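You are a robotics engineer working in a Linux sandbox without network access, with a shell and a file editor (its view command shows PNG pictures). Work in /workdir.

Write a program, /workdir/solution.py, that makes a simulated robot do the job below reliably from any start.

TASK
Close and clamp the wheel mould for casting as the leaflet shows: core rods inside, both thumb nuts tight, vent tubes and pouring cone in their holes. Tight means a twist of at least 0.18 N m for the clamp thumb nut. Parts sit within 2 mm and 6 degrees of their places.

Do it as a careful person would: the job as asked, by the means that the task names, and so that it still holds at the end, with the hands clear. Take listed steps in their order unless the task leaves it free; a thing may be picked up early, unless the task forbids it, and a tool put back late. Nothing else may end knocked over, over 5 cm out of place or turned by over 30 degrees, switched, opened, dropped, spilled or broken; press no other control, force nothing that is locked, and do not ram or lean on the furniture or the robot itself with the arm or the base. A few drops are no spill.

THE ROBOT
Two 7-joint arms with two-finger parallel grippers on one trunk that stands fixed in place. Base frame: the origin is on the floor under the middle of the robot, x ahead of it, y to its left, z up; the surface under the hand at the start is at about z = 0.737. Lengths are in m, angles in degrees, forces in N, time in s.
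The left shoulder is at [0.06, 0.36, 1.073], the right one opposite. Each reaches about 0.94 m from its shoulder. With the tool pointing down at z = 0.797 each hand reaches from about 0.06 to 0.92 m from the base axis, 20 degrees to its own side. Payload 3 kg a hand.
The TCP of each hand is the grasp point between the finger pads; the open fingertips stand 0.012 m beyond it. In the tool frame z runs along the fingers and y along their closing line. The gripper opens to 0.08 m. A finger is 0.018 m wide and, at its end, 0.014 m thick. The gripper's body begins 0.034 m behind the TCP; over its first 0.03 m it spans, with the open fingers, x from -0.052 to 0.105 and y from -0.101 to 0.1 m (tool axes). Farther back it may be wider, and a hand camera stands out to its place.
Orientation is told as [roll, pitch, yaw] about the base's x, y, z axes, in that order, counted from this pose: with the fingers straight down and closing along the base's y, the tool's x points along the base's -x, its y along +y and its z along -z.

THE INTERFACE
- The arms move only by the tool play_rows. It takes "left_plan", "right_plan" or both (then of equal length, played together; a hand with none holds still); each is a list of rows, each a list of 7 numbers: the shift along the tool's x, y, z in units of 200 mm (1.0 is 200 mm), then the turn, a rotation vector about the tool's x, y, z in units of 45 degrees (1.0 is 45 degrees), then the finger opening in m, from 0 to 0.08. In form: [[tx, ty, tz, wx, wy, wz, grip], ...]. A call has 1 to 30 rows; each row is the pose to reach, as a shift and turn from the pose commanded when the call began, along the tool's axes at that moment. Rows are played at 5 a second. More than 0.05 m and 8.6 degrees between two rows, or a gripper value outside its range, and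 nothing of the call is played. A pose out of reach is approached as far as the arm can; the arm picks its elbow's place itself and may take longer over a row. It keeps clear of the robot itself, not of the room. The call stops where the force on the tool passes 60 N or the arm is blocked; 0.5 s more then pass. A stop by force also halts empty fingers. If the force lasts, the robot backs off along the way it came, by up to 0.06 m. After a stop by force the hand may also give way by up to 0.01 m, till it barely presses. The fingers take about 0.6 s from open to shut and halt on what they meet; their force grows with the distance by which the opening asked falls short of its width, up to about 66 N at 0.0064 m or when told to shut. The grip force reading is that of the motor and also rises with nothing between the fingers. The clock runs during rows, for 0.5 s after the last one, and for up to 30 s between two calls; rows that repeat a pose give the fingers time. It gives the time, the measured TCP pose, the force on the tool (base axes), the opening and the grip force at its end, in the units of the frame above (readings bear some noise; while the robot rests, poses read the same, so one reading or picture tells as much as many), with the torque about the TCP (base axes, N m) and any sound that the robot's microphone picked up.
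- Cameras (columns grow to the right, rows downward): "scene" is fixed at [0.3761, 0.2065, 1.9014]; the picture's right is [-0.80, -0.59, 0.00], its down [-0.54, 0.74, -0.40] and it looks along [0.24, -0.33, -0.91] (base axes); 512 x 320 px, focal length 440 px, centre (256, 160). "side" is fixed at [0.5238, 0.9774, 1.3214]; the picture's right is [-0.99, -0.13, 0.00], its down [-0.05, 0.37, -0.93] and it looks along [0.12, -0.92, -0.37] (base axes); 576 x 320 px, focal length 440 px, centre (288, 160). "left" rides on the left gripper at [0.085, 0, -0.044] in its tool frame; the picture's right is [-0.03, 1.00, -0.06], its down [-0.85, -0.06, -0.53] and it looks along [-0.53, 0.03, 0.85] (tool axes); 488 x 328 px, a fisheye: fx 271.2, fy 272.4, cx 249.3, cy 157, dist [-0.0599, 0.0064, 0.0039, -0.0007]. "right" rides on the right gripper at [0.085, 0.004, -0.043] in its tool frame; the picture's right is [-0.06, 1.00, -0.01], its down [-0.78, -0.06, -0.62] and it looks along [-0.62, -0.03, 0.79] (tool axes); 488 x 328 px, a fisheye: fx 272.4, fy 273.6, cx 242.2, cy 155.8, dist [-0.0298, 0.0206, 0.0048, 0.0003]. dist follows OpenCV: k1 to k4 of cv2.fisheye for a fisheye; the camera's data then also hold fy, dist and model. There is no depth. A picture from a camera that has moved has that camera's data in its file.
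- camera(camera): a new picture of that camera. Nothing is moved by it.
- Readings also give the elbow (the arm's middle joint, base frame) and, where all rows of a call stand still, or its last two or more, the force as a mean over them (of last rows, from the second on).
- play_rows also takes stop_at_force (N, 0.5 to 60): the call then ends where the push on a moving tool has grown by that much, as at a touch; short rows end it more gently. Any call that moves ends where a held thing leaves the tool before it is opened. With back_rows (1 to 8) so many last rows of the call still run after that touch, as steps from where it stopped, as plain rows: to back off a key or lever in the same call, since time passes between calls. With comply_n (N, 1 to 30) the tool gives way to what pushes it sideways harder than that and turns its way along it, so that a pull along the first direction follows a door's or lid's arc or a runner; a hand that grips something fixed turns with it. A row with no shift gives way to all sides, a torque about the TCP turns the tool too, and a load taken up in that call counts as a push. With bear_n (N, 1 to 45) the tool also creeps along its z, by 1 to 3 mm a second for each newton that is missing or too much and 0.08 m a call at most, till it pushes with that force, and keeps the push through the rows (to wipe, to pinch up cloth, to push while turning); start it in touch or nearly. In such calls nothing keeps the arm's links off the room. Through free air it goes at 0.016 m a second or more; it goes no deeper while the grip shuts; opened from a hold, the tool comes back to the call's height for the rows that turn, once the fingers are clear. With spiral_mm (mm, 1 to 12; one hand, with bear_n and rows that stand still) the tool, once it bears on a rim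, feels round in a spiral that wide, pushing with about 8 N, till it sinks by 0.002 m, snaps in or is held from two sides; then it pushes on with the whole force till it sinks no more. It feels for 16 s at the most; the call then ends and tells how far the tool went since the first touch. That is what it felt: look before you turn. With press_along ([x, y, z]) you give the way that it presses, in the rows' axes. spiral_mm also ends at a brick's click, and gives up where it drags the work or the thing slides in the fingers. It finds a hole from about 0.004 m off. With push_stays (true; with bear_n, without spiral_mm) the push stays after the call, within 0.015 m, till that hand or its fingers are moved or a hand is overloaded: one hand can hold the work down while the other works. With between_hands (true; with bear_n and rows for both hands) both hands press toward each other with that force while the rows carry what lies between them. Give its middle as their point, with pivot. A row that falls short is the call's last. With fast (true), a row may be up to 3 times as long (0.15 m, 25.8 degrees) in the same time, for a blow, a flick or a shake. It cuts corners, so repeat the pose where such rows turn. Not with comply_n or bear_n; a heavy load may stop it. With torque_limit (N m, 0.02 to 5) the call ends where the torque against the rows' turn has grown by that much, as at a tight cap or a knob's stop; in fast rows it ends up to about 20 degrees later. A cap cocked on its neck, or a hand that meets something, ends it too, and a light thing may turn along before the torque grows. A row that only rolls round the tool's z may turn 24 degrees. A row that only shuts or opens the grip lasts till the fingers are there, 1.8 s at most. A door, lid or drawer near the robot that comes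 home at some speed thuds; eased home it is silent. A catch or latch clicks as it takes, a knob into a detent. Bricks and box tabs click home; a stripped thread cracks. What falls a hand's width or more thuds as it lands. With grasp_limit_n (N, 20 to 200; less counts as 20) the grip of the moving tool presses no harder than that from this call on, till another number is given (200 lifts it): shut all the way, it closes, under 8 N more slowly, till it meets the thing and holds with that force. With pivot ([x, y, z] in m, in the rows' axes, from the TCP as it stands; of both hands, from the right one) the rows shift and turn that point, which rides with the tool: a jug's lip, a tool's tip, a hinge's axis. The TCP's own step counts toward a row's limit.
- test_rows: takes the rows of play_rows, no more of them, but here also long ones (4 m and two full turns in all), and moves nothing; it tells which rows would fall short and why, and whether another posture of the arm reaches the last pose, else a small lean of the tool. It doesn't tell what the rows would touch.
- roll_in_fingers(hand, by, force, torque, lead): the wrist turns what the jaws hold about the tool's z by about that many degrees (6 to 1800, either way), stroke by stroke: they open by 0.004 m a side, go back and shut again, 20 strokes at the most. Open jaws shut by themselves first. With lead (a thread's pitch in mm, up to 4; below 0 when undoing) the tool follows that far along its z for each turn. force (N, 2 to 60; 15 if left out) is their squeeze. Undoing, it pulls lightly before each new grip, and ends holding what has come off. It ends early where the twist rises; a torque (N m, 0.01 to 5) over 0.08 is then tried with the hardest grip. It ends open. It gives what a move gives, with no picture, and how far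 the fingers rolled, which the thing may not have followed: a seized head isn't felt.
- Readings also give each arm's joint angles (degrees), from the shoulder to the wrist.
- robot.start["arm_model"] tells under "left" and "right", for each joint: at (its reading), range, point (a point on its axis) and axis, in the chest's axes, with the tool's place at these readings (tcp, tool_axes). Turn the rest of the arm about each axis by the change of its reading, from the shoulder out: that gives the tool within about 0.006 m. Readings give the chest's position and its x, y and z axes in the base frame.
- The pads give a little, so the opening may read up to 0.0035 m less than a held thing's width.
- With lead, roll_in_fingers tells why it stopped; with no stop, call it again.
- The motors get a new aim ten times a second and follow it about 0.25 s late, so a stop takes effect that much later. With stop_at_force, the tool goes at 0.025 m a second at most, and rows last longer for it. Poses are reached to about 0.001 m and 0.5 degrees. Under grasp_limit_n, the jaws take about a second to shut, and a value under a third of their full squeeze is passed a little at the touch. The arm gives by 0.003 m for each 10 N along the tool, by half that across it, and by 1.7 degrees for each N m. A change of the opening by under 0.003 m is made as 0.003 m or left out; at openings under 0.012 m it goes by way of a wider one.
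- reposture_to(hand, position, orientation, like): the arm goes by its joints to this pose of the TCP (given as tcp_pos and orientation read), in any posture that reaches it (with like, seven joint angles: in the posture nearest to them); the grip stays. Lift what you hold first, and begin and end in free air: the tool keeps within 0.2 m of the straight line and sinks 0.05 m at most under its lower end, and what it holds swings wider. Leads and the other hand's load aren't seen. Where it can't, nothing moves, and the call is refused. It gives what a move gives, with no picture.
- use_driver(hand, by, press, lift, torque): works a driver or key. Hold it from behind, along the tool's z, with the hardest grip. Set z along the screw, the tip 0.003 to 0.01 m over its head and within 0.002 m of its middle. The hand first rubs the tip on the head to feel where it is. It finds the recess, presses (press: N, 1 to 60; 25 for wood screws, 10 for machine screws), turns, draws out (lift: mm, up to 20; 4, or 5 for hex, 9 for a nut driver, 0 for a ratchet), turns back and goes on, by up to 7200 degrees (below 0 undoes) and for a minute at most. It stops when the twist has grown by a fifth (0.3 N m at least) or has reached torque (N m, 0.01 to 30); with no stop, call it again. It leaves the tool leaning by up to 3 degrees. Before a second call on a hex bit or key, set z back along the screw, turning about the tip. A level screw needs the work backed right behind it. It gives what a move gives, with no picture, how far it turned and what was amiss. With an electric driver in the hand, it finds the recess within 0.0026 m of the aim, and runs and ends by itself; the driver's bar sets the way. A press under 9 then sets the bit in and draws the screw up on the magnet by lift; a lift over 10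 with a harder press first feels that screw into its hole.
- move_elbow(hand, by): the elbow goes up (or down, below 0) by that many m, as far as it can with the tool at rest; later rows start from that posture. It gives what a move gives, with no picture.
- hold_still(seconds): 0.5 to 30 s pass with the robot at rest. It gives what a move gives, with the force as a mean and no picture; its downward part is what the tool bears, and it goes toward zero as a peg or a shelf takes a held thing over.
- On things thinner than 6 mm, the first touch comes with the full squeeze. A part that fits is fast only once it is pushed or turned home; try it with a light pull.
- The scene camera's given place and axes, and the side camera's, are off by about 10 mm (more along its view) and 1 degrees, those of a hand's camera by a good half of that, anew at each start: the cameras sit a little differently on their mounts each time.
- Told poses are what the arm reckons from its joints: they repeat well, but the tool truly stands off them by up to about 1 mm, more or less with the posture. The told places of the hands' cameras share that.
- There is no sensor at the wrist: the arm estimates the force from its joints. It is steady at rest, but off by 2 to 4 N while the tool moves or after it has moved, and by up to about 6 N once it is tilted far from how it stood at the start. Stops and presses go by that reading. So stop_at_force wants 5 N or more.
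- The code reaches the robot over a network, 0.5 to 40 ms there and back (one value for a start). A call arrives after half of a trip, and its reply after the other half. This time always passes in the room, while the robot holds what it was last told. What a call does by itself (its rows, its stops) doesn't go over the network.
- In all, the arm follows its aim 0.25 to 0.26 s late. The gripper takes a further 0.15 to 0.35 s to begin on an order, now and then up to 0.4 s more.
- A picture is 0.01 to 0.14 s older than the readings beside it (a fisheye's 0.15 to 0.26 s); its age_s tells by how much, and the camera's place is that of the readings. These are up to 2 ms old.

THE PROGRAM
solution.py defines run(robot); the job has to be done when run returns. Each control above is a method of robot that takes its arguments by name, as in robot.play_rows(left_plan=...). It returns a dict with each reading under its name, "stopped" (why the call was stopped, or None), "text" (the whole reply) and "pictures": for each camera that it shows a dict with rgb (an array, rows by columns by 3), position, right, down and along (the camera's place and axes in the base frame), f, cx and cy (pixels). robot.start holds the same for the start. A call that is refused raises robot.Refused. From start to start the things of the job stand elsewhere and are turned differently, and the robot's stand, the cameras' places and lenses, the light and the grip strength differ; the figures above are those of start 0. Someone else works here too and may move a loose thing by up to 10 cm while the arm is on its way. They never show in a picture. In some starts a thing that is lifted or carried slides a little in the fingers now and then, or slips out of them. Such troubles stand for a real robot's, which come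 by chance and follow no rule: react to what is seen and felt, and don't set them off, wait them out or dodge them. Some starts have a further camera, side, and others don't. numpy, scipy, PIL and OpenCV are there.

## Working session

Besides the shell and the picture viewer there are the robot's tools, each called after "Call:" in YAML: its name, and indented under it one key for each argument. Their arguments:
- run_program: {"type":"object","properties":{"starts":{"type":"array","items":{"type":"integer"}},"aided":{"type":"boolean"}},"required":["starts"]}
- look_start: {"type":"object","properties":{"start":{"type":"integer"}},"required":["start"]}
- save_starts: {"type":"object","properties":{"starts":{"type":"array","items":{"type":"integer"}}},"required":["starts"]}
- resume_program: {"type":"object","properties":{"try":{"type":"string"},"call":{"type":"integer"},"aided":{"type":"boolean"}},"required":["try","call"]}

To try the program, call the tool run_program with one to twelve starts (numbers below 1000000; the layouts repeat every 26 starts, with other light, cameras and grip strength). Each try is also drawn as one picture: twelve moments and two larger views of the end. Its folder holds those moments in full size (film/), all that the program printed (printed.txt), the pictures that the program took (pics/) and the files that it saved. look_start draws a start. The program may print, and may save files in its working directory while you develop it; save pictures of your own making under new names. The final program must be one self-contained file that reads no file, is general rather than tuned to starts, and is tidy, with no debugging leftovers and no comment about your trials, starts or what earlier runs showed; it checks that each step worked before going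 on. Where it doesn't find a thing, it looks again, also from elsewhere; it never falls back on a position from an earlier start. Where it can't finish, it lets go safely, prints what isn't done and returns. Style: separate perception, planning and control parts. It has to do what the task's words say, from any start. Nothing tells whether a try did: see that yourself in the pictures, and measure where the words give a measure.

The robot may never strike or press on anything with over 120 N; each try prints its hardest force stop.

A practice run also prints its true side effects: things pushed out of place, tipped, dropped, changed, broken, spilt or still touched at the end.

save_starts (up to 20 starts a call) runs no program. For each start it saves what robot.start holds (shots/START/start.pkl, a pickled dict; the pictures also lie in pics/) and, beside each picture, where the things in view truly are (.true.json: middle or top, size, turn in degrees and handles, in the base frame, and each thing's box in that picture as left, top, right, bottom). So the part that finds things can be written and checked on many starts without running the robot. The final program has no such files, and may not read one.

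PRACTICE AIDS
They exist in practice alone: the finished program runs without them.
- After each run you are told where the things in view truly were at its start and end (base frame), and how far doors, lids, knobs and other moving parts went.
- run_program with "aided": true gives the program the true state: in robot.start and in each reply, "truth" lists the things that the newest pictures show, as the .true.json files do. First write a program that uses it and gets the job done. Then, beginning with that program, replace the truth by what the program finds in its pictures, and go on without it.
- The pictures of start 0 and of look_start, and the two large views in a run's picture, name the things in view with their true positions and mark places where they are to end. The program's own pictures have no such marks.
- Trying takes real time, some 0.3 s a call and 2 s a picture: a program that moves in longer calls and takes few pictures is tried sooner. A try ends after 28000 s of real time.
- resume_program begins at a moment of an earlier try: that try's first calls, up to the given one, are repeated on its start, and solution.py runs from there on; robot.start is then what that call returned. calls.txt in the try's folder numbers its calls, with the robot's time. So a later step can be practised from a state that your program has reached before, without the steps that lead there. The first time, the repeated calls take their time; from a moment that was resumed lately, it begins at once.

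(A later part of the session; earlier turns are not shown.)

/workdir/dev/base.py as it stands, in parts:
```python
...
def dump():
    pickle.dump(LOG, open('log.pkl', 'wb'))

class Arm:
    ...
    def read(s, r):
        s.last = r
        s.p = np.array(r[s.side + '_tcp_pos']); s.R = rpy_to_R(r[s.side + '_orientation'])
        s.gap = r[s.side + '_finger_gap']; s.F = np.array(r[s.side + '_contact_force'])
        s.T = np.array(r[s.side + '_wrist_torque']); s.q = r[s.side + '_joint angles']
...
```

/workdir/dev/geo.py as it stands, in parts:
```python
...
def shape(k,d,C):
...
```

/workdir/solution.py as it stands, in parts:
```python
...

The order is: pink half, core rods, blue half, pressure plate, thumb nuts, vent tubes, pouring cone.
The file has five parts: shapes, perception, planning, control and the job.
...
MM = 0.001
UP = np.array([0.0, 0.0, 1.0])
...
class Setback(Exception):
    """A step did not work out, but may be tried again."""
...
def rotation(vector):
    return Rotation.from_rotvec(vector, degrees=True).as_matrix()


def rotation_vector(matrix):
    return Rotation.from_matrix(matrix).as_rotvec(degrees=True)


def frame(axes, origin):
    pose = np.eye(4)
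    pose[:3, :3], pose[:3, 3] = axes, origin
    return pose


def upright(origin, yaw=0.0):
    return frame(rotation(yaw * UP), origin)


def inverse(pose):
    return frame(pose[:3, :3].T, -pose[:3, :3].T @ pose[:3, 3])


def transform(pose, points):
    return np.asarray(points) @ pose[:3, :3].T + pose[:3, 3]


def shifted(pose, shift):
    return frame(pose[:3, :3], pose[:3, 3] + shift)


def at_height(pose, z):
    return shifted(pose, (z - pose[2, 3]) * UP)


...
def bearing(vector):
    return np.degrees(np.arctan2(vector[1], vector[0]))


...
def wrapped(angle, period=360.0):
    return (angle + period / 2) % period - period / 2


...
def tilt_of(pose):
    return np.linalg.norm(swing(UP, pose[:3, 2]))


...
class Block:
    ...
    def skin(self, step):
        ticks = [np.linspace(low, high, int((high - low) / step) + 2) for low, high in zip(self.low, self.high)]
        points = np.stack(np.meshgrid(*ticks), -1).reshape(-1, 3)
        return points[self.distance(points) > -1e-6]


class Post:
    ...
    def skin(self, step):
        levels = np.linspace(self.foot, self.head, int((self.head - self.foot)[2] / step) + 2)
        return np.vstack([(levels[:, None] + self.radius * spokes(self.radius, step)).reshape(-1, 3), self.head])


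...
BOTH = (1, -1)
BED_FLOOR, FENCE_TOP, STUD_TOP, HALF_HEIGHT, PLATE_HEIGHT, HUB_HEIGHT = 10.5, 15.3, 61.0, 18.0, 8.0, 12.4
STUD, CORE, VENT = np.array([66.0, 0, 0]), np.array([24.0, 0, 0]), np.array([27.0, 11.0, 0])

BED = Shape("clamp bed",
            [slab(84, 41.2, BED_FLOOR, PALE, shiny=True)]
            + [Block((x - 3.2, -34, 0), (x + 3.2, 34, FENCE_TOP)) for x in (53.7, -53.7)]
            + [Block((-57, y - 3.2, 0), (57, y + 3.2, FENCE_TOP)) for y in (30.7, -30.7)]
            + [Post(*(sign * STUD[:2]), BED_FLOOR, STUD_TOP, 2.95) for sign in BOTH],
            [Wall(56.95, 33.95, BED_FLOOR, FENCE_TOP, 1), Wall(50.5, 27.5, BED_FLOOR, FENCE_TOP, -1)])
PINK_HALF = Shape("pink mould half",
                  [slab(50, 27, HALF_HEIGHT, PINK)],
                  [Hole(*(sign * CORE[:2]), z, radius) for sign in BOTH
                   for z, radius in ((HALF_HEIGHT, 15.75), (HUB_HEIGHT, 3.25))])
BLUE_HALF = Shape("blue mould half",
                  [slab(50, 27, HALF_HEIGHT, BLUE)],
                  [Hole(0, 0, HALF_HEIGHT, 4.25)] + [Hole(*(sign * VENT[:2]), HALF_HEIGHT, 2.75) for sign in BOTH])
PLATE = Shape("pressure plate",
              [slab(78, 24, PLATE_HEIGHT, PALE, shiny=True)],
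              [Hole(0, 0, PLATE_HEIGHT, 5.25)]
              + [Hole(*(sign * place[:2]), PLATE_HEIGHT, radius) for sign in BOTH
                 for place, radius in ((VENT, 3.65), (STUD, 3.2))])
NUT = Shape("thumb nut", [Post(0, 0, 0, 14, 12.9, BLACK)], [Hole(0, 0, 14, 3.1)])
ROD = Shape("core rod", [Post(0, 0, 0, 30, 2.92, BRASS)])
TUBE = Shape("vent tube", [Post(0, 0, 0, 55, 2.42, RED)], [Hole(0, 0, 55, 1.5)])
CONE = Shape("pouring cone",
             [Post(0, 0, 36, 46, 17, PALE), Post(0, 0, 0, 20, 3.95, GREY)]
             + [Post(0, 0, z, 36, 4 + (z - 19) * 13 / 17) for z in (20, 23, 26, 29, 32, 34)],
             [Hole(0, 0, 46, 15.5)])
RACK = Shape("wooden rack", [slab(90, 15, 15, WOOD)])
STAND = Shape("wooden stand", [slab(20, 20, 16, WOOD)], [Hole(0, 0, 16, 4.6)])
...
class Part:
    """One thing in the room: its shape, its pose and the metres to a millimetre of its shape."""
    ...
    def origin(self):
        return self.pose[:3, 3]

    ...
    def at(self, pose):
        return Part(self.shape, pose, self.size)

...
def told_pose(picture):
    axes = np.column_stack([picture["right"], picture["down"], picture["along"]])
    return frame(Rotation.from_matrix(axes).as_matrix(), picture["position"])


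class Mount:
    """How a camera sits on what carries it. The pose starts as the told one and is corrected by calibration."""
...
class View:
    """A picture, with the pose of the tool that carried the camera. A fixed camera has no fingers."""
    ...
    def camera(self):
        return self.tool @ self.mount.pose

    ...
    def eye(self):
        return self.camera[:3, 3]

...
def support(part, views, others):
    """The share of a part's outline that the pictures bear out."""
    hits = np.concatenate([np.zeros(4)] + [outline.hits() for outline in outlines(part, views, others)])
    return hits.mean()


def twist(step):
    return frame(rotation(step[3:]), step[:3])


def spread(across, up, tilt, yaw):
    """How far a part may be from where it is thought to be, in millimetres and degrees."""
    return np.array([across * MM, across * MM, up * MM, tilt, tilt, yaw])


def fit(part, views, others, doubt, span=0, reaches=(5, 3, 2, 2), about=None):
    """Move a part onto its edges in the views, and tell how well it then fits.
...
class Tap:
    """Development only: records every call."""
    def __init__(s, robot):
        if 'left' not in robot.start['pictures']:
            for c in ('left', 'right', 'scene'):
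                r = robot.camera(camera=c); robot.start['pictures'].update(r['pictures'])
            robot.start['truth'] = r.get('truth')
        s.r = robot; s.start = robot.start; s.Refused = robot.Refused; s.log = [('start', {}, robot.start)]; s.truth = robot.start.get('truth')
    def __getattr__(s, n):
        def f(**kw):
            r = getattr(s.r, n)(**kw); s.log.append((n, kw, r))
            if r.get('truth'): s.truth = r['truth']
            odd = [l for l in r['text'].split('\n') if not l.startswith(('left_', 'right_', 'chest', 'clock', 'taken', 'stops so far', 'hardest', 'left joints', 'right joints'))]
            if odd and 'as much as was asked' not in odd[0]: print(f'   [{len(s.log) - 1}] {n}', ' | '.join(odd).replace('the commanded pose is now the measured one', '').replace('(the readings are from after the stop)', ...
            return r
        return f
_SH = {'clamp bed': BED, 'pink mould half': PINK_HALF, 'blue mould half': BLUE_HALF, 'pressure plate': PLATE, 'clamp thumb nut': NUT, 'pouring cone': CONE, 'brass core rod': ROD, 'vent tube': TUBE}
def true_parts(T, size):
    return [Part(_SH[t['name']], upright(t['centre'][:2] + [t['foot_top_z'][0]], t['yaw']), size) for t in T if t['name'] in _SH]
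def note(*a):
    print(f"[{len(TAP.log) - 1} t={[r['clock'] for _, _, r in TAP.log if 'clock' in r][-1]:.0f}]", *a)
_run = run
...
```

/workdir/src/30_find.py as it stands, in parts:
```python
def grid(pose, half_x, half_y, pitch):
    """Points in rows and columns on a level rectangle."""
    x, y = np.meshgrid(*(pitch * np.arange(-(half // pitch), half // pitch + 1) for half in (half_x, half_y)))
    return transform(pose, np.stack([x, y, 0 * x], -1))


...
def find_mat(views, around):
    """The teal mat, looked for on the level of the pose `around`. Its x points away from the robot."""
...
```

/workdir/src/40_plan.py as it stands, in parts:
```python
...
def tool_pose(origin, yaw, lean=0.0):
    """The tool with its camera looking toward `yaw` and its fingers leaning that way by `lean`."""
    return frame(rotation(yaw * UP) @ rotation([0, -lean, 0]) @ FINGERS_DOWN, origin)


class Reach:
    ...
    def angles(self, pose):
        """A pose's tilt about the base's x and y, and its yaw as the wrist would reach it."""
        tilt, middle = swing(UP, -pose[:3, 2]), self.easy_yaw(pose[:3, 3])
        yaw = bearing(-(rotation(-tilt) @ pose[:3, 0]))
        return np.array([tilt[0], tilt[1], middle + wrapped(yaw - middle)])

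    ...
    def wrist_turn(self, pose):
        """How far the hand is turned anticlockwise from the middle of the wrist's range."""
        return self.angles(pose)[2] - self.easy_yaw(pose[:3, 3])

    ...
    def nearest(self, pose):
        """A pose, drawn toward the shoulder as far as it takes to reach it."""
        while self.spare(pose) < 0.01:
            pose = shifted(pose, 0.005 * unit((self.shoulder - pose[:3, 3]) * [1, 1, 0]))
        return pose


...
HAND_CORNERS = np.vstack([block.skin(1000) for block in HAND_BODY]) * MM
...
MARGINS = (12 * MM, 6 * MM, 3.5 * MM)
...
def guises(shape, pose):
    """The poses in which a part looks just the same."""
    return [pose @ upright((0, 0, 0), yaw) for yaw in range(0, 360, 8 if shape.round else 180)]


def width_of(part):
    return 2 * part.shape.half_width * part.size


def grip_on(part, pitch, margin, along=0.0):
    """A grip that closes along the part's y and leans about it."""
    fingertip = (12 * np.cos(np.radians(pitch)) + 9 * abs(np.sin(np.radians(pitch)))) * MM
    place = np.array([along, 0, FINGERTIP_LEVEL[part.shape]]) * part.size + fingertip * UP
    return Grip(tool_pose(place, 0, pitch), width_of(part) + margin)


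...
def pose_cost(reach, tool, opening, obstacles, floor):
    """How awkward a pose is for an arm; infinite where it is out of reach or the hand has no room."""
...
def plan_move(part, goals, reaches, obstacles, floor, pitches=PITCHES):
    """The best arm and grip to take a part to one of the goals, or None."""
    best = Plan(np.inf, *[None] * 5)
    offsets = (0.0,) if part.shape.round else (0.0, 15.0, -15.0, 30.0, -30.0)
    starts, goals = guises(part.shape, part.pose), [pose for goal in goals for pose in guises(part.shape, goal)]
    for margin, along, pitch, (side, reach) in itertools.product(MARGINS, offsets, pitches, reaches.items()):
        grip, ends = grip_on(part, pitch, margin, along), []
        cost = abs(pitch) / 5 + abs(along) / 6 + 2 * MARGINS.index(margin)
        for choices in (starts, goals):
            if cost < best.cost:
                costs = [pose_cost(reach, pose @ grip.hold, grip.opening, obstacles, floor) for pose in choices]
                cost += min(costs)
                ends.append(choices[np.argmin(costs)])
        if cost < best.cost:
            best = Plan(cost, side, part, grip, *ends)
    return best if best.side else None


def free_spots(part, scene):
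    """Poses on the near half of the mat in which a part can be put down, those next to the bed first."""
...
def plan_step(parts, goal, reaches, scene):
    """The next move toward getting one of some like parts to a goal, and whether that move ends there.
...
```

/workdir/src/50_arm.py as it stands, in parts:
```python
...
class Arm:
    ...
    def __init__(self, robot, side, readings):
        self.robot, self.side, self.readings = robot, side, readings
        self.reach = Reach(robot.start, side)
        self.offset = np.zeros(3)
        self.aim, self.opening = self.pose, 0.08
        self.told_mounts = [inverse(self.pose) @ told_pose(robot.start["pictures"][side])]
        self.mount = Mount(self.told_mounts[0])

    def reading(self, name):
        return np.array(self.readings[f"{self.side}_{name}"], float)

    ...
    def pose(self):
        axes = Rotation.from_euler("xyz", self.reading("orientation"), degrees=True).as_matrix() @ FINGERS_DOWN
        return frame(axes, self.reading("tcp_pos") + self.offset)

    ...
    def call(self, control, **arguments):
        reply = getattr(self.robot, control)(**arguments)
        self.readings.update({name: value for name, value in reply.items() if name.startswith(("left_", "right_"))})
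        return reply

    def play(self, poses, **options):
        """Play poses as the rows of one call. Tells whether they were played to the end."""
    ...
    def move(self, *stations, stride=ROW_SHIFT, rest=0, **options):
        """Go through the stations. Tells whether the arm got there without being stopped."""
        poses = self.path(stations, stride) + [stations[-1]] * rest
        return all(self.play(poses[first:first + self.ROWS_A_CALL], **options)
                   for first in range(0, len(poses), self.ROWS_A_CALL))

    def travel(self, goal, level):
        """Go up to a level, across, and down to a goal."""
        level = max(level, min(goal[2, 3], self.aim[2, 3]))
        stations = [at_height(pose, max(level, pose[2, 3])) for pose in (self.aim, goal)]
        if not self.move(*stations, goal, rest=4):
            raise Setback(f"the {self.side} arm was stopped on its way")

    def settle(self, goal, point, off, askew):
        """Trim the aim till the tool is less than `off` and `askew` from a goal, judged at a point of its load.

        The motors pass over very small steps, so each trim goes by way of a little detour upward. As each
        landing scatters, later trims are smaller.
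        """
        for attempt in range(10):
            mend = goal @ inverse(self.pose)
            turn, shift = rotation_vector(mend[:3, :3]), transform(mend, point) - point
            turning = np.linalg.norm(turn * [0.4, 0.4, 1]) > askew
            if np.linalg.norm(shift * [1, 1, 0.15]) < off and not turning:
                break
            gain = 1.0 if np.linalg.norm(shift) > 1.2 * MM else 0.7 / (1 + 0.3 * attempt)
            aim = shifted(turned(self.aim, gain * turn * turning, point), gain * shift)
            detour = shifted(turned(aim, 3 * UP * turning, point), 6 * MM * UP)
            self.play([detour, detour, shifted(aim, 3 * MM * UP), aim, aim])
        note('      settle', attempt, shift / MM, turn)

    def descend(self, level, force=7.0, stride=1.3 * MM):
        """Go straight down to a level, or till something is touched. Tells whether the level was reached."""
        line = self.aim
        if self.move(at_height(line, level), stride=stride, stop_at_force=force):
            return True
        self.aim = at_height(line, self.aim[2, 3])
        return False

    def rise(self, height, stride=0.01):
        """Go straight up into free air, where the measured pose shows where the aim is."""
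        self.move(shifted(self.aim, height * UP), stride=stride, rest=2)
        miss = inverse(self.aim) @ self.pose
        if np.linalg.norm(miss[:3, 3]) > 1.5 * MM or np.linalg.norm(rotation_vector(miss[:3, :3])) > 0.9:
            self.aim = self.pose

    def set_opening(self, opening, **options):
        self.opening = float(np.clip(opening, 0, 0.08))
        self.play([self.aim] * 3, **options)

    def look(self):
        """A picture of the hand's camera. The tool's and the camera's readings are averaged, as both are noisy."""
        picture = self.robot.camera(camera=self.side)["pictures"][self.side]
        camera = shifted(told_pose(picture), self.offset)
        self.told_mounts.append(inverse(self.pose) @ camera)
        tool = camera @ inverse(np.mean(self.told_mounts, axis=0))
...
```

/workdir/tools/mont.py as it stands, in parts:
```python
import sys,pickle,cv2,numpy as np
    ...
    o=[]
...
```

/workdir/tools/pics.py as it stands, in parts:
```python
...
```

```bash
cd /workdir && cat > src/35_scene.py <<'E'


class Scene:
    """What is known of the work place. The mould is the bed with all that has been put on it."""

    def __init__(self, mat):
        self.mat = mat
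        self.mould, self.loose, self.fixtures = [], [], []

    @property
    def bed(self):
        return self.mould[0]

    @property
    def floor(self):
        return self.mat.pose[2, 3]

    def fitted(self, shape):
        return [part for part in self.mould if part.shape is shape]

    def things(self, *but):
        return [thing for thing in self.mould + self.loose + self.fixtures if thing not in but]

    def top(self):
        return max((thing.skin()[:, 2].max() for thing in self.things()), default=self.floor + 0.12)

    def obstacles(self, *but):
        """Points on the things and on the leaflet, which stands along the mat's far edge and leans back."""
        foot = self.mat.pose @ frame(rotation([0, -60, 0]), (self.mat.half_depth + 0.008, 0, 0))
        leaflet = grid(foot @ upright((0.15, 0, 0)), 0.15, 0.24, 0.0099).reshape(-1, 3)
        return np.vstack([thing.skin() for thing in self.things(*but)] + [leaflet])
E
cat > src/55_hand.py <<'E'


class Search:
    """Where a hole may lie against where it was seen. A camera judges less well along x, the way it looks."""

    def __init__(self):
        self.places = grid(np.eye(4), 3 * MM, 3 * MM, 0.1 * MM)
        self.chance = (1 + ((self.places / [0.9 * MM, 0.55 * MM, 1]) ** 2).sum(2)) ** -3

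    def best(self):
        return self.places.reshape(-1, 3)[cv2.GaussianBlur(self.chance, (0, 0), 2.2).argmax()]

    def missed(self, place):
        distance = np.linalg.norm((self.places - place)[..., :2], axis=2)
        self.chance *= 1 - 0.95 * np.exp(-(distance / (0.38 * MM)) ** 4)


class Hand(Arm):
    """An arm that knows the scene and handles its parts. The load is told in the tool's frame."""

    THREAD_LEAD = 1.0 * MM / 360

    def __init__(self, robot, side, readings, scene):
        super().__init__(robot, side, readings)
        self.scene, self.load, self.grip = scene, None, None

    def level(self, *tools):
        """The height at which the hand and its load pass over everything."""
        points = np.vstack([HAND_CORNERS, 0.014 * UP] + ([self.load.skin()] if self.load else []))
        return self.scene.top() + 0.012 - min((points @ tool[2, :3]).min() for tool in tools)

    def over(self, tool):
        return self.reach.nearest(at_height(tool, max(tool[2, 3], self.level(tool))))

    def go(self, tool):
        self.travel(tool, self.level(self.aim, tool))

    def view_from(self, tool):
        self.go(self.over(tool))
        return self.look()

    def park(self):
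        place = transform(self.scene.mat.pose, (-0.28, 0.38 * self.reach.outward, 0.22))
        if np.linalg.norm(place - self.aim[:3, 3]) > 0.04:
            self.go(tool_pose(place, 0))

    def calibrate(self, bed):
        """Look at the bed from many sides, to learn how the camera sits."""
        views, inward = [], -self.reach.outward
        for ahead, aside, height, yaw, lean in ((30, 0, 160, 0, 0), (40, 0, 95, 0, 0), (60, 0, 105, 0, 25),
                                                (0, 0, 100, 0, -20), (0, -20, 95, -30, 0), (0, 30, 95, 90, 0),
                                                (-20, 10, 95, 155, 0)):
            place = bed.origin + np.array([ahead, aside * inward, height]) * MM
            views.append(self.view_from(tool_pose(place, yaw * inward, lean)))
            calibrate(bed, views, 30, (8, 6, 4, 3, 2, 2))
        share = calibrate(bed, views, 0, (2, 2, 2))
        note(self.side, 'calibrated', round(share, 2), bed.origin / MM, bed.size / MM, err(bed))
        if share < 0.5:
            raise Setback(f"the {self.side} camera does not show the bed clearly")

    def measure_mould(self, tool):
        """Find the mould anew, as it slides easily, from over the pose in which the hand will work on it."""
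        scene, views = self.scene, []
        for height in (0.03, 0.0):
            views.append(self.view_from(shifted(self.over(tool), height * UP)))
            share = fit(scene.mould, views, scene.things(), spread(5, 0.4, 0.02, 4), 14 if height else 0,
                        (8, 5, 3, 2, 2))
        for part in scene.mould:
            if not part.shape.round:
                fit([part], views, scene.things(), spread(0.3, 0.1, 0.02, 0.3), 0, (2, 2))
        note('  mould', round(share, 2), *[(p.shape.name[:4], err(p)) for p in scene.mould if not p.shape.round])
        if share < 0.4:
            raise Setback("the mould is not where it was")
        return views

    def locate(self, part, grip):
        """Look at a loose part from two places, side by side over it."""
        tool, things = self.over(part.pose @ grip.hold), self.scene.things()
        views = [self.view_from(shifted(tool, aside * tool[:3, 1])) for aside in (0.045, -0.045)]
        share = fit([part], views, things, spread(3, 0.5, 0.05, 0.01 if part.shape.round else 3), 8)
        note('  located', round(share, 2), err(part))
        if share < 0.4:
            raise Setback(f"the {part.shape.name} is not where it was")
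        return views

    def holds(self, part):
        return -4 * MM < self.gap - width_of(part) < 1.5 * MM and self.gap > 1.5 * MM

    def close_on(self, part, force):
        self.set_opening(0, grasp_limit_n=force)
        if not self.holds(part):
            raise Setback(f"the fingers missed the {part.shape.name}")

    def lower_onto(self, tool):
        if not self.descend(tool[2, 3], stride=4 * MM):
            raise Setback(f"the {self.side} hand touched something on its way down")

    def take(self, part, grip):
        """Grip a loose part and lift it."""
        views, things, self.grip = self.locate(part, grip), self.scene.things(), grip
        clear = (part.skin()[:, 2].max() + 0.022 - (part.pose @ grip.hold)[2, 3]) * UP
        doubt = spread(1, 0.3, 0.05, 0.01 if part.shape.round else 1)
        self.set_opening(grip.opening)
        self.go(shifted(part.pose @ grip.hold, clear))
        views.append(self.look())
        fit([part], views, things, doubt, 0, (3, 2, 2))
        note('  hover', round(support([part], views[-1:], things), 2), err(part))
        if support([part], views[-1:], things) < 0.3:
            raise Setback(f"the {part.shape.name} is not where it was")
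        tool = part.pose @ grip.hold
        self.settle(shifted(tool, clear), tool[:3, 3] + clear, 0.4 * MM, 0.4)
        self.lower_onto(tool)
        self.move(self.aim)
        fit([part], views + [self.look()], things, doubt, 0, (2, 2))
        self.close_on(part, 20 if part.shape in (PINK_HALF, BLUE_HALF) else 40)
        note('  gripped', err(part), round(self.gap / MM, 1), round(width_of(part) / MM, 1), self.reading('gripper_force'), self.reading('contact_force'))
        self.scene.loose.remove(part)
        self.load = part.at(inverse(self.pose) @ part.pose)
        if part.shape in (PINK_HALF, BLUE_HALF):
            self.load.squash = min(self.gap / width_of(part), 1.0)
        self.rise(0.02, 4 * MM)

    def check_load(self):
        """See that the load is still in the fingers, and how it lies in them."""
        load = self.load
        if not self.holds(load):
            raise Setback(f"the {load.shape.name} slipped out of the fingers")
        view = self.look()
        part = load.at(view.tool @ load.pose)
        doubt = (0.003, 1, 0.003, 0.05, 0.003, 0.01) if load.shape.round else (0.3, 1, 0.1, 0.05, 0.05, 1)
        share = fit([part], [view], self.scene.things(), np.array(doubt) * spread(1, 1, 1, 1), 0,
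                    (5, 4, 3, 2, 2, 2), view.tool)
        note('  in hand', round(share, 2), (inverse(view.tool) @ part.pose - load.pose)[:3, 3] / MM, rotation_vector((inverse(view.tool) @ part.pose @ inverse(load.pose))[:3, :3]), err(part), round(self.gap / MM, 1))
        load.pose = inverse(view.tool) @ part.pose

    def press(self, seat):
        """Lower the load toward its seat till it goes no farther. Tells how far over the seat it stands."""
        height = np.inf
        for force in (7.0, 10.0, 10.0, 10.0):
            self.descend((seat @ inverse(self.load.pose))[2, 3] - 0.01, force)
            before, height = height, (self.pose @ self.load.pose - seat)[2, 3]
            note('    down', (self.pose @ self.load.pose - seat)[:3, 3] / MM, self.reading('contact_force'))
            if before - height < 0.7 * MM or height < 0.7 * MM or self.load.shape is NUT:
                break
        return height

    def insert(self, seat, depth):
        """Put the load into a seat that it enters `depth` higher, by lifting it and trying beside each miss."""
        search, clear = Search(), (depth + 3 * MM) * UP
        self.go(shifted(seat @ inverse(self.load.pose), clear + 0.012 * UP))
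        for peck in range(24):
            if peck % 4 == 0:
                self.check_load()
            tool = seat @ inverse(self.load.pose)
            axes = rotation(self.reach.angles(tool)[2] * UP)
            above = shifted(tool, clear + axes @ search.best())
            self.move(above if peck == 0 else at_height(self.aim, above[2, 3]), stride=4 * MM, rest=1)
            self.settle(above, seat[:3, 3] + clear, 0.2 * MM, 0.6 if self.load.shape.round else 0.15)
            landing = (self.pose @ self.load.pose - seat)[:3, 3] @ axes
            note('   peck', peck, landing[:2] / MM, 'depth', round(depth / MM, 1))
            if self.press(seat) < 2.2 * MM:
                return
            search.missed(landing)
            self.move(at_height(self.aim, above[2, 3]), stride=4 * MM, rest=2)
        raise Setback(f"the {self.load.shape.name} would not go in")

    def let_go(self):
        """Open the fingers and lift the hand. Tells where the load was left."""
        load, self.load = self.load, None
        part = load and Part(load.shape, self.pose @ load.pose, load.size)
        self.set_opening(self.grip.opening)
        self.rise(max(self.level(self.aim) - self.aim[2, 3], 0.01))
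        self.opening, self.grip = 0.08, None
        return part

    def set_down(self, spot):
        self.go(shifted(spot @ inverse(self.load.pose), 0.015 * UP))
        self.check_load()
        self.move(shifted(spot @ inverse(self.load.pose), 0.008 * UP), rest=1)
        self.press(spot)
        self.scene.loose.append(self.let_go())

    def roll(self, by, lead=0.0, **options):
        """Turn the tool clockwise about its own axis, sinking by `lead` for each degree."""
        turns = np.linspace(0, by, int(abs(by) / 22) + 2)[1:]
        return self.play([self.aim @ upright(lead * turn * UP, turn) for turn in turns], **options)

    def run_down(self, nut, turn):
        """Turn a free-running nut that lies between the fingers, stroke by stroke. The fingers end open."""
        while turn > 0:
            if self.opening:
                self.roll(self.reach.wrist_turn(self.aim) - 90)
                self.close_on(nut, 30)
            stroke = min(turn, self.reach.wrist_turn(self.aim) + 90)
            free = self.roll(stroke, self.THREAD_LEAD, torque_limit=0.4)
            note('    stroke', round(stroke), free, self.reading('wrist_torque')[2], self.reading('contact_force'), true_of(nut)['foot_top_z'])
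            self.set_opening(self.grip.opening)
            turn = turn - stroke if free else 0

    def tighten(self, nut, tool, twist):
        """Turn a nut in short strokes till it resists with a twist. The noisy readings are averaged."""
        self.grip = grip_on(nut, 0, MARGINS[0])
        self.set_opening(self.grip.opening)
        self.go(shifted(tool, 0.025 * UP))
        self.lower_onto(tool)
        idle, loaded = [], []
        for _ in range(24):
            idle.append(self.reading("wrist_torque")[2])
            self.close_on(nut, 200)
            for _ in range(3):
                self.roll(20, self.THREAD_LEAD / 2)
                loaded.append(self.reading("wrist_torque")[2])
            note('    tight', np.array(idle[-2:]), np.array(loaded[-3:]), self.reading('gripper_force'), true_of(nut)['yaw'], true_of(nut)['foot_top_z'], true_of(self.scene.bed)['yaw'])
            self.set_opening(self.grip.opening)
            idle.append(self.reading("wrist_torque")[2])
            if len(loaded) >= 9 and np.mean(loaded[-9:]) - np.mean(idle) > twist:
                return
            self.roll(-60)
        raise Setback("a thumb nut does not get tight")
E
cat > src/60_job.py <<'E'


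# ======================================================================================================
# The job
# ======================================================================================================

# A step of the leaflet: the part, the part that takes it, the place of its foot there, and where it enters.
Step = namedtuple("Step", "shape host seat entry")
CLOSING = [Step(PINK_HALF, BED, BED_FLOOR * UP, FENCE_TOP),
           *[Step(ROD, PINK_HALF, sign * CORE + 2.8 * UP, HUB_HEIGHT) for sign in BOTH],
           Step(BLUE_HALF, PINK_HALF, HALF_HEIGHT * UP, 2.8 + ROD.height),
           Step(PLATE, BED, (BED_FLOOR + 2 * HALF_HEIGHT) * UP, STUD_TOP),
           *[Step(NUT, BED, sign * STUD + (STUD_TOP - 1) * UP, STUD_TOP) for sign in BOTH]]
VENTING = [*[Step(TUBE, BLUE_HALF, sign * VENT + 7.5 * UP, HALF_HEIGHT + PLATE_HEIGHT) for sign in BOTH],
           Step(CONE, BLUE_HALF, 7.5 * UP, HALF_HEIGHT + PLATE_HEIGHT)]
TABLE_HEIGHT = 0.737
TIGHT = 0.22
ATTEMPTS = 6


class Job:
    def __init__(self, robot):
        self.robot, readings = robot, dict(robot.start)
        self.scene = Scene(Mat(upright((0.65, 0, TABLE_HEIGHT + 0.008)), 0.15, 0.35))
        self.hands = {side: Hand(robot, side, readings, self.scene) for side in ("left", "right")}
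        self.reaches = {side: hand.reach for side, hand in self.hands.items()}

    def use(self, side):
        """One hand, with the other out of its way."""
        for hand in self.hands.values():
            if hand.side != side:
                hand.park()
        return self.hands[side]

    def find_work(self):
        """Find the mat and the bed, and calibrate both hands on the bed so that they agree there."""
        scene, pictures = self.scene, self.robot.start["pictures"]
        views = [View(pictures["scene"], Mount(told_pose(pictures["scene"])), np.eye(4))]
        views += [View(pictures[side], hand.mount, hand.pose, hand.gap) for side, hand in self.hands.items()]
        scene.mat = find_mat(views, scene.mat.pose)
        first = self.use("left")
        view = first.view_from(tool_pose(transform(scene.mat.pose, (-0.07, 0, 0.18)), 0))
        scene.mould = [find_bed(view, scene.mat)]
        first.calibrate(scene.bed)
        scene.mat = scene.mat._replace(pose=at_height(scene.mat.pose, scene.bed.origin[2]))
        second, twin = self.use("right"), scene.bed.at(scene.bed.pose)
        second.calibrate(twin)
        second.offset = scene.bed.origin - twin.origin
        second.aim = shifted(second.aim, second.offset)

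    def survey(self):
        """Look over the whole mat for the loose parts."""
        scene, views = self.scene, []
        for side, places in (("right", (-0.03, -0.17, -0.3)), ("left", (0.3, 0.17, 0.03))):
            hand = self.use(side)
            for aside in places:
                views.append(hand.view_from(scene.mat.pose @ tool_pose((-0.08, aside, 0.176), 0)))
        scene.mat = find_mat(views, scene.mat.pose) or scene.mat
        found = find_parts(views, scene)
        scene.fixtures = [part for part in found if part.shape in (RACK, STAND)]
        scene.loose = [part for part in found if part not in scene.fixtures]
        note('survey', scene.mat.half_depth, scene.mat.half_length, *[(p.shape.name[-4:], err(p)) for p in scene.loose])

    def fetch(self, step):
        """Take a step's part in a grip that suits its seat. Tells the hand and the seat's pose."""
        scene = self.scene
        host = scene.fitted(step.host)[0]
        for _ in range(4):
            parts = [part for part in scene.loose if part.shape is step.shape]
            if not parts:
                raise Setback(f"the {step.shape.name} is not to be seen")
            plan, final = plan_step(parts, host.pose @ upright(step.seat * host.size), self.reaches, scene)
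            note('=====', step.shape.name, plan.part.shape.name, final, plan.side, round(plan.cost, 1), *[self.reaches[plan.side].angles(p @ plan.grip.hold).round() for p in (plan.start, plan.goal)])
            hand, seat = self.use(plan.side), inverse(host.pose) @ plan.goal
            if final:
                hand.measure_mould(plan.goal @ plan.grip.hold)
            plan.part.pose = plan.start
            hand.take(plan.part, plan.grip)
            if final:
                return hand, host.pose @ seat
            hand.set_down(plan.goal)
        raise Setback(f"the {step.shape.name} cannot be taken")

    def fit_part(self, step):
        """Put a part into its seat, and see that it is there."""
        scene = self.scene
        hand, seat = self.fetch(step)
        part = Part(step.shape, seat, scene.bed.size)
        hand.insert(seat, (step.entry - step.seat[2]) * part.size)
        if step.shape is NUT:
            turn = 2340 * part.size / MM - 100
            hand.run_down(part, turn)
            part.pose = shifted(seat, -turn * hand.THREAD_LEAD * UP)
        hand.let_go()
        expected = part.origin
        share = fit([part], [hand.view_from(hand.aim)], scene.things(), spread(0.5, 3, 0.3, 0.01 if step.shape.round else 0.5), 8)
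        note('  result', round(share, 2), (part.origin - expected) / MM, err(part), 'true z', (true_of(part)['foot_top_z'][0] - true_of(scene.bed)['foot_top_z'][0]) / part.size)
        scene.mould.append(part)

    def tighten(self, side):
        """Tighten the nut on one side, while the other hand holds the far end of the plate."""
        scene, worker = self.scene, self.hands[side]
        helper = self.use("left" if side == "right" else "right")
        plate = scene.fitted(PLATE)[0]
        nut = max(scene.fitted(NUT), key=lambda part: part.origin[1] * worker.reach.outward)
        plate.pose = max(guises(PLATE, plate.pose), key=lambda pose: pose[:3, 0] @ (nut.origin - plate.origin))
        helper.grip = grip_on(plate, 30, MARGINS[0], -68)
        helper.measure_mould(tool_pose(plate.origin, bearing(plate.pose[:3, 0])))
        hold = shifted(plate.pose @ helper.grip.hold, -1.5 * MM * UP)
        helper.go(shifted(hold, 0.025 * UP))
        helper.lower_onto(hold)
        helper.close_on(plate, 40)
        tool = upright(nut.origin, bearing(plate.pose[:3, 0]) + 30) @ grip_on(nut, 0, 0).hold
        note('===== tighten', side, err(nut), round(helper.gap / MM, 1))
        worker.tighten(nut, tool, TIGHT)
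        worker.let_go()
        worker.park()
        helper.let_go()

    def free_hands(self):
        """Put down what a hand still holds, and lift the hands."""
        for side, hand in self.hands.items():
            if hand.load and hand.holds(hand.load):
                poses = [pose for spot in free_spots(hand.load, self.scene) for pose in guises(hand.load.shape, spot)]
                obstacles, hold = self.scene.obstacles(), inverse(hand.load.pose)
                hand.set_down(min(poses, key=lambda pose: pose_cost(hand.reach, pose @ hold, hand.grip.opening, obstacles, self.scene.floor)))
            if hand.grip:
                hand.let_go()

    def persist(self, action, *arguments):
        """Do something. After a setback, look at everything again and start it anew."""
        for attempt in range(ATTEMPTS):
            try:
                if attempt:
                    self.free_hands()
                    self.survey()
                return action(*arguments)
            except Setback as setback:
                print(f"Setback: {setback}.")
                note('SETBACK')
        raise Setback("too many setbacks")

    def run(self):
        self.find_work()
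        self.survey()
        for step in CLOSING:
            self.persist(self.fit_part, step)
        for side in ("right", "left", "right"):
            self.persist(self.tighten, side)
        for step in VENTING:
            self.persist(self.fit_part, step)


def run(robot):
    job = Job(robot)
    try:
        job.run()
    except Setback as setback:
        print(setback)
    job.free_hands()
    for hand in job.hands.values():
        hand.park()
E
python3 - <<'E'
p='/workdir/src/50_arm.py'; s=open(p).read()
s=s.replace("        note('      settle', attempt, shift / MM, turn)\n","")
open(p,'w').write(s)
p='/workdir/src/40_plan.py'; s=open(p).read()
s=s.replace('''        for choices in (starts, goals):
            if cost < best.cost:
''','''        for choices in (starts, goals):
            if cost < best.cost:
''')
open(p,'w').write(s)
E
cat > dev/wrap.py <<'E'


import pickle as _pk, time as _tm, traceback as _tb
np.set_printoptions(precision=2, suppress=True, linewidth=250)
class Tap:
    """Development only: records every call."""
    def __init__(s, robot):
        if 'left' not in robot.start['pictures']:
            for c in ('left', 'right', 'scene'):
                r = robot.camera(camera=c); robot.start['pictures'].update(r['pictures'])
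            robot.start['truth'] = r.get('truth')
        s.r = robot; s.start = robot.start; s.Refused = robot.Refused; s.log = [('start', {}, robot.start)]; s.truth = robot.start.get('truth'); s.truths = [s.truth]
    def __getattr__(s, n):
        def f(**kw):
            r = getattr(s.r, n)(**kw); s.log.append((n, kw, r))
            if r.get('truth'):
                s.truth = r['truth']
                if n == 'camera': s.truths.append(s.truth)
            odd = [l for l in r['text'].split('\n') if not l.startswith(('left_', 'right_', 'chest', 'clock', 'taken', 'stops so far', 'hardest', 'left joints', 'right joints'))]
            if odd and ('as much as was asked' not in odd[0] or len(odd) > 1): print(f'   [{len(s.log) - 1}] ! {n}', ' | '.join(odd).replace('the commanded pose is now the measured one', '').replace('(the readings are from after the stop)', '')[:330])
            return r
        return f
_SH = {'clamp bed': BED, 'pink mould half': PINK_HALF, 'blue mould half': BLUE_HALF, 'pressure plate': PLATE, 'clamp thumb nut': NUT, 'pouring cone': CONE, 'brass core rod': ROD, 'vent tube': TUBE}
def true_of(part):
    c = [t for t in TAP.truth or [] if _SH.get(t['name']) is part.shape]
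    return min(c, key=lambda t: np.linalg.norm(t['centre'] - part.middle), default=dict(centre=part.middle, yaw=0, tilt=0, foot_top_z=[0, 0], none=1))
def err(part):
    t = true_of(part)
    if 'none' in t: return '@%.1f,%.1f,%.1f' % tuple(part.origin / MM)
    d = (part.middle - t['centre']) / MM
    return 'e%.1f,%.1f,%.1f' % (d[0], d[1], (part.skin()[:, 2].min() - t['foot_top_z'][0]) / MM) + ('' if part.shape.round else ',y%.1f' % wrapped(bearing(part.pose[:3, 0]) - t['yaw'], 180)) + (f",t{t['tilt']}/{tilt_of(part.pose):.0f}" if t['tilt'] else '')
def note(*a):
    print(f"[{len(TAP.log) - 1} t={[r['clock'] for _, _, r in TAP.log if 'clock' in r][-1]:.0f}]", *[' '.join(map(str, x)) if isinstance(x, tuple) else round(x, 3) if isinstance(x, float) else x for x in a])
_run = run
def run(robot):
    global TAP
    TAP = Tap(robot); t = _tm.process_time()
    try:
        _run(TAP)
    except Exception:
        print(_tb.format_exc()); raise
    finally:
        if not hasattr(robot, 'L'): _pk.dump(TAP.log, open('log.pkl', 'wb'))
        print('cpu', round(_tm.process_time() - t))
E
cat > dev/stub.py <<'E'


def _true_parts(T, size, dz=0.0):
    return [Part(_SH[t['name']], upright(t['centre'][:2] + [t['foot_top_z'][0] + dz], t['yaw']), size) for t in T if t['name'] in _SH and t['tilt'] < 10]
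def find_bed(view, mat):
    size = [t for t in TAP.truth if t['name'] == 'teal project board'][0]['size'][0] / 0.7 * MM
    return [p for p in _true_parts(TAP.truth, size) if p.shape is BED][0]
def find_parts(views, scene):
    bed = scene.bed; s = bed.size; out = []
    dz = bed.origin[2] - [t for T in TAP.truths for t in T if t['name'] == 'clamp bed'][-1]['foot_top_z'][0]
    for T in TAP.truths[::-1][:6]:
        for p in _true_parts(T, s, dz):
            like = [q for q in out + scene.mould if q.shape is p.shape]
            if len(like) < (2 if p.shape in (NUT, ROD, TUBE) else 1) and all(np.linalg.norm((q.origin - p.origin)[:2]) > 0.006 for q in like): out.append(p)
    if scene.fixtures: return out + scene.fixtures
    fwd = bed.pose[:3, 1] * np.sign(bed.pose[0, 1]); site = upright(bed.origin, bearing(fwd))
    return out + [Part(RACK, site @ upright(np.array([110, 180, 0]) * s, 90), s), Part(STAND, site @ upright(np.array([110, -150, 0]) * s), s)]
ATTEMPTS = 3
E
cat > build.sh <<'E'
#!/bin/sh
# build.sh [dev files]  |  build.sh final
cd /workdir
if [ "$1" = final ]; then cat src/*.py | grep -v '^ *note(' > solution.py; else cat src/*.py "$@" dev/wrap.py > solution.py; fi
python3 -c "import ast;ast.parse(open('/workdir/solution.py').read())" && wc -l solution.py
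E
chmod +x build.sh; ./build.sh dev/stub.py; df -h /workdir | tail -1; du -sh runs
```

```text
1296 solution.py
/dev/vda        252G  1.9G   80G   3% /
352M	runs
```

Call:
run_program:
  starts: [2]
  aided: true

```text
start 2: the program ran to its end; ended at 1192 s after 801 calls; force stops 0; side effects: none; picture: runs/019_start2/film.png
truly, at the start (base frame, m): pink mould half middle [0.646, 0.283, 0.76], turned -13.0 degrees; blue mould half middle [0.644, -0.128, 0.758], turned -151.0 degrees; pressure plate middle [0.749, 0.059, 0.754], turned 94.0 degrees; vent tube middle [0.715, 0.231, 0.776], turned 119.0 degrees; pouring cone middle [0.811, 0.082, 0.771], turned -40.0 degrees; clamp thumb nut middle [0.785, -0.07, 0.756], turned 86.0 degrees; clamp thumb nut middle [0.7, -0.203, 0.756], turned -44.0 degrees; clamp bed middle [0.64, 0.06, 0.778], turned -88.0 degrees; teal project board middle [0.682, 0.061, 0.753], turned -88.0 degrees
truly, at the end (base frame, m): pink mould half middle [0.641, 0.056, 0.769], turned -87.0 degrees; blue mould half middle [0.645, -0.129, 0.758], turned -151.0 degrees; pressure plate middle [0.75, 0.058, 0.754], turned 95.0 degrees; brass core rod middle [0.629, 0.208, 0.764], turned -106.0 degrees; vent tube middle [0.716, 0.23, 0.776], turned 119.0 degrees; brass core rod middle [0.737, 0.254, 0.766], turned -3.0 degrees; vent tube middle [0.74, 0.17, 0.777], turned -149.0 degrees; pouring cone middle [0.812, 0.081, 0.771], turned -40.0 degrees; clamp thumb nut middle [0.786, -0.07, 0.756], turned 86.0 degrees; clamp thumb nut middle [0.701, -0.204, 0.756], turned -44.0 degrees
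4  4.8]
[698 t=1043]   in hand 0.7 [-0. -0. -0.] [-0. -0. -0.] e0.7,0.6,1.0 4.3
[702 t=1048]    peck 12 [-0.2   0.49] depth 9.0
[703 t=1050]     down [ 0.33  0.48 10.57] [1.2 0.  2.3]
[704 t=1052]     down [ 0.49  0.52 10.57] [ 0.6 -0.1  2.2]
[710 t=1060]    peck 13 [1.16 0.06] depth 9.0
[711 t=1061]     down [ 1.03 -0.92 10.77] [ 0.6 -0.1  3.2]
[712 t=1063]     down [ 1.03 -0.92 10.77] [ 1.  -0.5  3.4]
[718 t=1071]    peck 14 [-1.02 -0.12] depth 9.0
[719 t=1073]     down [-0.87  0.58 10.97] [-0.3 -0.9  2.1]
[720 t=1074]     down [-0.87  0.58 10.97] [ 0.2 -1.1  1.9]
[729 t=1087]    peck 15 [ 0.27 -0.62] depth 9.0
[730 t=1089]     down [-0.17 -0.72 10.57] [ 0.3 -2.3  1.9]
[731 t=1090]     down [-0.17 -0.82 10.57] [-0.7 -2.2  3.8]
[733 t=1091]   in hand 0.7 [-0.   -0.05 -0.  ] [-0. -0. -0.] e0.3,0.0,0.9,t1/0 4.3
[739 t=1100]    peck 16 [0.85 0.56] depth 9.0
[740 t=1102]     down [ 0.99 -0.15 10.57] [0.6 2.4 1.9]
[741 t=1103]     down [ 1.09 -0.25 10.57] [0.2 2.2 1.6]
[745 t=1108]    peck 17 [ 1.12 -0.49] depth 9.0
[746 t=1110]     down [ 0.69 -1.15 10.57] [ 0.1 -0.6  2.8]
[747 t=1111]     down [ 0.79 -1.25 10.57] [-0.7  0.1  3. ]
[751 t=1116]    peck 18 [-0.29 -0.69] depth 9.0
[752 t=1118]     down [-0.61 -0.55 10.77] [ 0.3 -0.9  1.3]
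[753 t=1120]     down [-0.61 -0.65 10.77] [ 0.3 -0.6  2.2]
[759 t=1128]    peck 19 [-0.85  0.63] depth 9.0
[760 t=1130]     down [ 0.09  1.15 10.57] [ 0.3 -0.5  1.9]
[761 t=1131]     down [ 0.09  1.05 10.47] [ 0.2 -1.1  1.9]
[763 t=1132]   in hand 0.67 [-0.    0.09 -0.  ] [-0. -0. -0.] e0.6,0.7,0.9,t1/0 4.3
[767 t=1138]    peck 20 [-1.58 -0.24] depth 9.0
[768 t=1139]     down [-1.44  0.71 10.57] [0.9 0.8 2.5]
[769 t=1141]     down [-1.44  0.61 10.57] [1.2 0.7 1.7]
[772 t=1144]    peck 21 [0.28 0.77] depth 9.0
[773 t=1146]     down [ 0.86  0.21 10.77] [-0.5  0.1  2.1]
[774 t=1147]     down [ 0.86  0.11 10.77] [-1.4  0.8  4.4]
[778 t=1152]    peck 22 [-0.93 -0.57] depth 9.0
[779 t=1154]     down [-1.14  0.31 10.57] [ 0.7 -1.4  2.8]
[780 t=1156]     down [-1.28  0.44 10.57] [ 0.  -1.7  2.9]
[790 t=1170]    peck 23 [1.59 0.12] depth 9.0
[791 t=1172]     down [ 1.26 -1.19 10.57] [ 0.3 -1.   1.1]
[792 t=1173]     down [ 1.26 -1.19 10.57] [ 0.6 -0.3  2.1]
Setback: the core rod would not go in.
[793 t=1174] SETBACK
too many setbacks
[795 t=1179]   in hand 0.71 [ 0.   -0.04  0.  ] [0. 0. 0.] e0.6,0.4,0.5,t1/0 4.3
[797 t=1182]     down [ 0.71 -1.11  1.72] [-1.5  0.3  1.9]
[798 t=1184]     down [ 1.11 -1.21  1.72] [-1.   0.7  1.2]
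cpu 15
```

```bash
cd /workdir && grep -v -e ' down ' -e ' peck ' runs/019*/printed.txt | head -48 | cut -c1-260; grep -e ' down ' -e ' peck ' runs/019*/printed.txt | head -12; python3 tools/pics.py 19 | cut -c1-400
```

```text
[17 t=30] left calibrated 0.98 [639.93  60.21 748.65] 0.937 e-0.0,0.3,-1.5,y-0.1
[32 t=61] right calibrated 0.98 [640.04  60.49 749.24] 0.936 e0.0,0.5,-0.9,y-0.0
[45 t=84] survey 0.146 0.326 half e0.0,0.0,-1.3,y0.0 half e0.0,0.0,-1.3,y0.0 late e0.0,0.0,-1.3,y0.0  rod e0.0,0.0,-1.3 tube e0.0,0.0,-1.3  rod e0.0,0.0,-1.3 tube e0.0,0.0,-1.3 cone e0.0,0.0,-1.3  nut e0.0,0.0,-1.3  nut e0.0,0.0,-1.3
[45 t=84] ===== pink mould half pink mould half True left 2.3 [  0.  -0. -13.] [ -0.   0. -88.]
[49 t=91]   mould 0.99 clam e0.1,0.3,-0.9,y-0.1
[53 t=97]   located 0.91 e-0.4,-0.0,-0.3,y0.0
[56 t=101]   hover 0.75 e-0.3,0.1,-0.5,y0.0
[60 t=106]   gripped e-0.3,0.1,-0.4,y0.0 49.3 50.6 19.6 [-0.8  1.9  0.4]
[63 t=112]   in hand 0.76 [ 0.13 -0.17  0.  ] [-0.03  0.05 -0.06] e-0.0,1.2,0.3,y0.1 49.3
[79 t=137]   result 0.92 [-4.96 -0.17 -0.33] e0.1,0.1,-0.3,y-0.2 true z 9.608
[79 t=137] ===== core rod core rod True left 2.5 [  0.  -0. -18.] [ -0.   0. -48.]
[83 t=143]   mould 0.57 clam e-0.3,-0.1,-1.1,y-0.4 pink e-5.0,-0.3,-0.4,y-0.2
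[87 t=149]   located 0.92 e0.2,-0.0,-1.6
[90 t=156]   hover 0.91 e0.2,0.0,-1.5
[94 t=160]   gripped e0.3,1.1,-1.6,t1/0 4.3 5.5 45.9 [-0.5  0.5  0.5]
[97 t=166]   in hand 0.69 [-0.   -0.58 -0.  ] [ 0. -0. -0.] e0.7,-0.2,-1.9,t1/0 4.3
[125 t=206]   in hand 0.72 [-0.    0.06 -0.  ] [-0. -0. -0.] e0.8,-0.0,-1.0,t1/0 4.3
[159 t=254]   in hand 0.72 [-0. -0. -0.] [-0. -0. -0.] e0.5,-0.3,-1.2,t1/0 4.3
[197 t=309]   in hand 0.72 [-0.    0.01 -0.  ] [-0. -0. -0.] e0.7,0.3,-1.0,t1/0 4.3
[225 t=348]   in hand 0.72 [-0.   -0.03 -0.  ] [-0. -0. -0.] e0.1,0.3,-1.0,t1/0 4.3
[263 t=402]   in hand 0.7 [-0.   -0.01 -0.  ] [-0. -0. -0.] e0.6,-0.4,-1.0,t1/0 4.3
Setback: the core rod would not go in.
[304 t=463] SETBACK
[306 t=467]   in hand 0.56 [-0.    0.04 -0.  ] [ 0.  0. -0.] e-0.1,0.5,-1.4,t1/0 4.3
[324 t=500] survey 0.144 0.326 half e0.0,0.0,-0.8,y0.0 late e0.0,0.0,-0.8,y0.0  rod e0.0,0.0,-0.8 tube e0.0,0.0,-0.8  rod e0.0,0.0,-0.8 tube e0.0,0.0,-0.8 cone e0.0,0.0,-0.8  nut e0.0,0.0,-0.8  nut e0.0,0.0,-0.8
[324 t=500] ===== core rod core rod True left 2.0 [  0.  -0. -27.] [ -0.   0. -48.]
[328 t=507]   mould 0.57 clam e-0.1,0.2,-1.1,y-0.2 pink e-4.6,0.6,-0.3,y-0.1
[332 t=512]   located 0.82 e0.2,-0.1,-1.0
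[335 t=517]   hover 0.87 e0.2,-0.1,-1.3
[339 t=522]   gripped e0.2,-0.1,-1.4 4.3 5.5 51.8 [ 0.3 -0.2  1.4]
[342 t=527]   in hand 0.63 [-0.    0.02 -0.  ] [ 0. -0. -0.] e0.3,0.5,-1.4 4.3
[362 t=554]   in hand 0.67 [ 0.   -0.04 -0.  ] [-0. -0. -0.] e0.4,0.8,-1.6 4.3
[404 t=615]   in hand 0.74 [ 0.   -0.02 -0.  ] [-0. -0. -0.] e0.3,0.2,-1.0 4.3
[436 t=660]   in hand 0.68 [ 0.   -0.05 -0.  ] [ 0. -0. -0.] e-0.1,0.2,-1.0 4.3
[470 t=708]   in hand 0.77 [ 0.   -0.01 -0.  ] [-0. -0.  0.] e0.4,0.7,-0.9,t1/0 4.3
[519 t=779]   in hand 0.71 [-0.    0.03 -0.  ] [-0. -0. -0.] e0.5,0.8,-1.0,t1/0 4.3
Setback: the core rod would not go in.
[554 t=830] SETBACK
[556 t=835]   in hand 0.57 [-0.    0.01 -0.  ] [ 0. -0. -0.] e-0.0,0.5,-1.5,t1/0 4.3
[574 t=868] survey 0.145 0.327 half e0.0,0.0,-0.8,y0.0 late e0.0,0.0,-0.8,y0.0  rod e0.0,0.0,-0.8 tube e0.0,0.0,-0.8  rod e0.0,0.0,-0.8 tube e0.0,0.0,-0.8 cone e0.0,0.0,-0.8  nut e0.0,0.0,-0.8  nut e0.0,0.0,-0.8
[574 t=868] ===== core rod core rod True left 2.0 [  0.  -0. -27.] [ -0.   0. -48.]
[578 t=874]   mould 0.58 clam e0.1,-0.2,-1.3,y0.2 pink e-5.6,0.2,-0.5,y0.3
[582 t=880]   located 0.8 e-0.0,0.5,-0.2
[585 t=885]   hover 0.84 e-0.0,0.4,0.0
[590 t=891]   gripped e0.0,0.5,0.1,t1/0 4.3 5.5 52.2 [1.2 0.3 1.7]
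[593 t=896]   in hand 0.66 [-0.   -0.22 -0.  ] [-0. -0.  0.] e0.7,0.3,0.1,t1/0 4.3
[624 t=940]   in hand 0.73 [ 0.   -0.21 -0.  ] [ 0. -0.  0.] e-0.1,0.0,-0.1 4.3
[664 t=996]   in hand 0.76 [ 0.    0.03 -0.  ] [-0. -0.  0.] e0.5,0.3,-0.3 4.3
[74 t=129]    peck 0 [-0.45  0.21] depth 4.5
[75 t=131]     down [ 0.63 -0.07  0.15] [-0.1 -1.4  0.5]
[99 t=170]    peck 0 [-0.02  0.02] depth 9.0
[100 t=171]     down [0.3  0.32 8.38] [-0.9  0.4  3.3]
[101 t=173]     down [0.4  0.32 8.38] [-2.1  2.1  5. ]
[107 t=181]    peck 1 [0.55 0.05] depth 9.0
[108 t=183]     down [ 0.8  -0.38  8.58] [-1.1  0.8  2.3]
[109 t=185]     down [ 0.8  -0.38  8.58] [-0.9  0.5  2.3]
[115 t=193]    peck 2 [-0.65 -0.09] depth 9.0
[116 t=195]     down [-0.6  -0.08  8.68] [-0.8 -0.2  4.2]
[117 t=196]     down [-0.6  -0.08  8.68] [ 0.  -0.1  3.3]
[121 t=201]    peck 3 [-0.07 -0.34] depth 9.0Traceback (most recent call last):
  File "/workdir/tools/pics.py", line 5, in <module>
    L=pickle.load(open(glob.glob(f'/workdir/runs/{int(sys.argv[1]):03d}_*')[0]+'/log.pkl','rb'))
                  ~~~~^^^^^^^^^^^^^^^^^^^^^^^^^^^^^^^^^^^^^^^^^^^^^^^^^^^^^^^^^^^^^^^^^^^^^^^^^
FileNotFoundError: [Errno 2] No such file or directory: '/workdir/runs/019_start2/log.pkl'
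```

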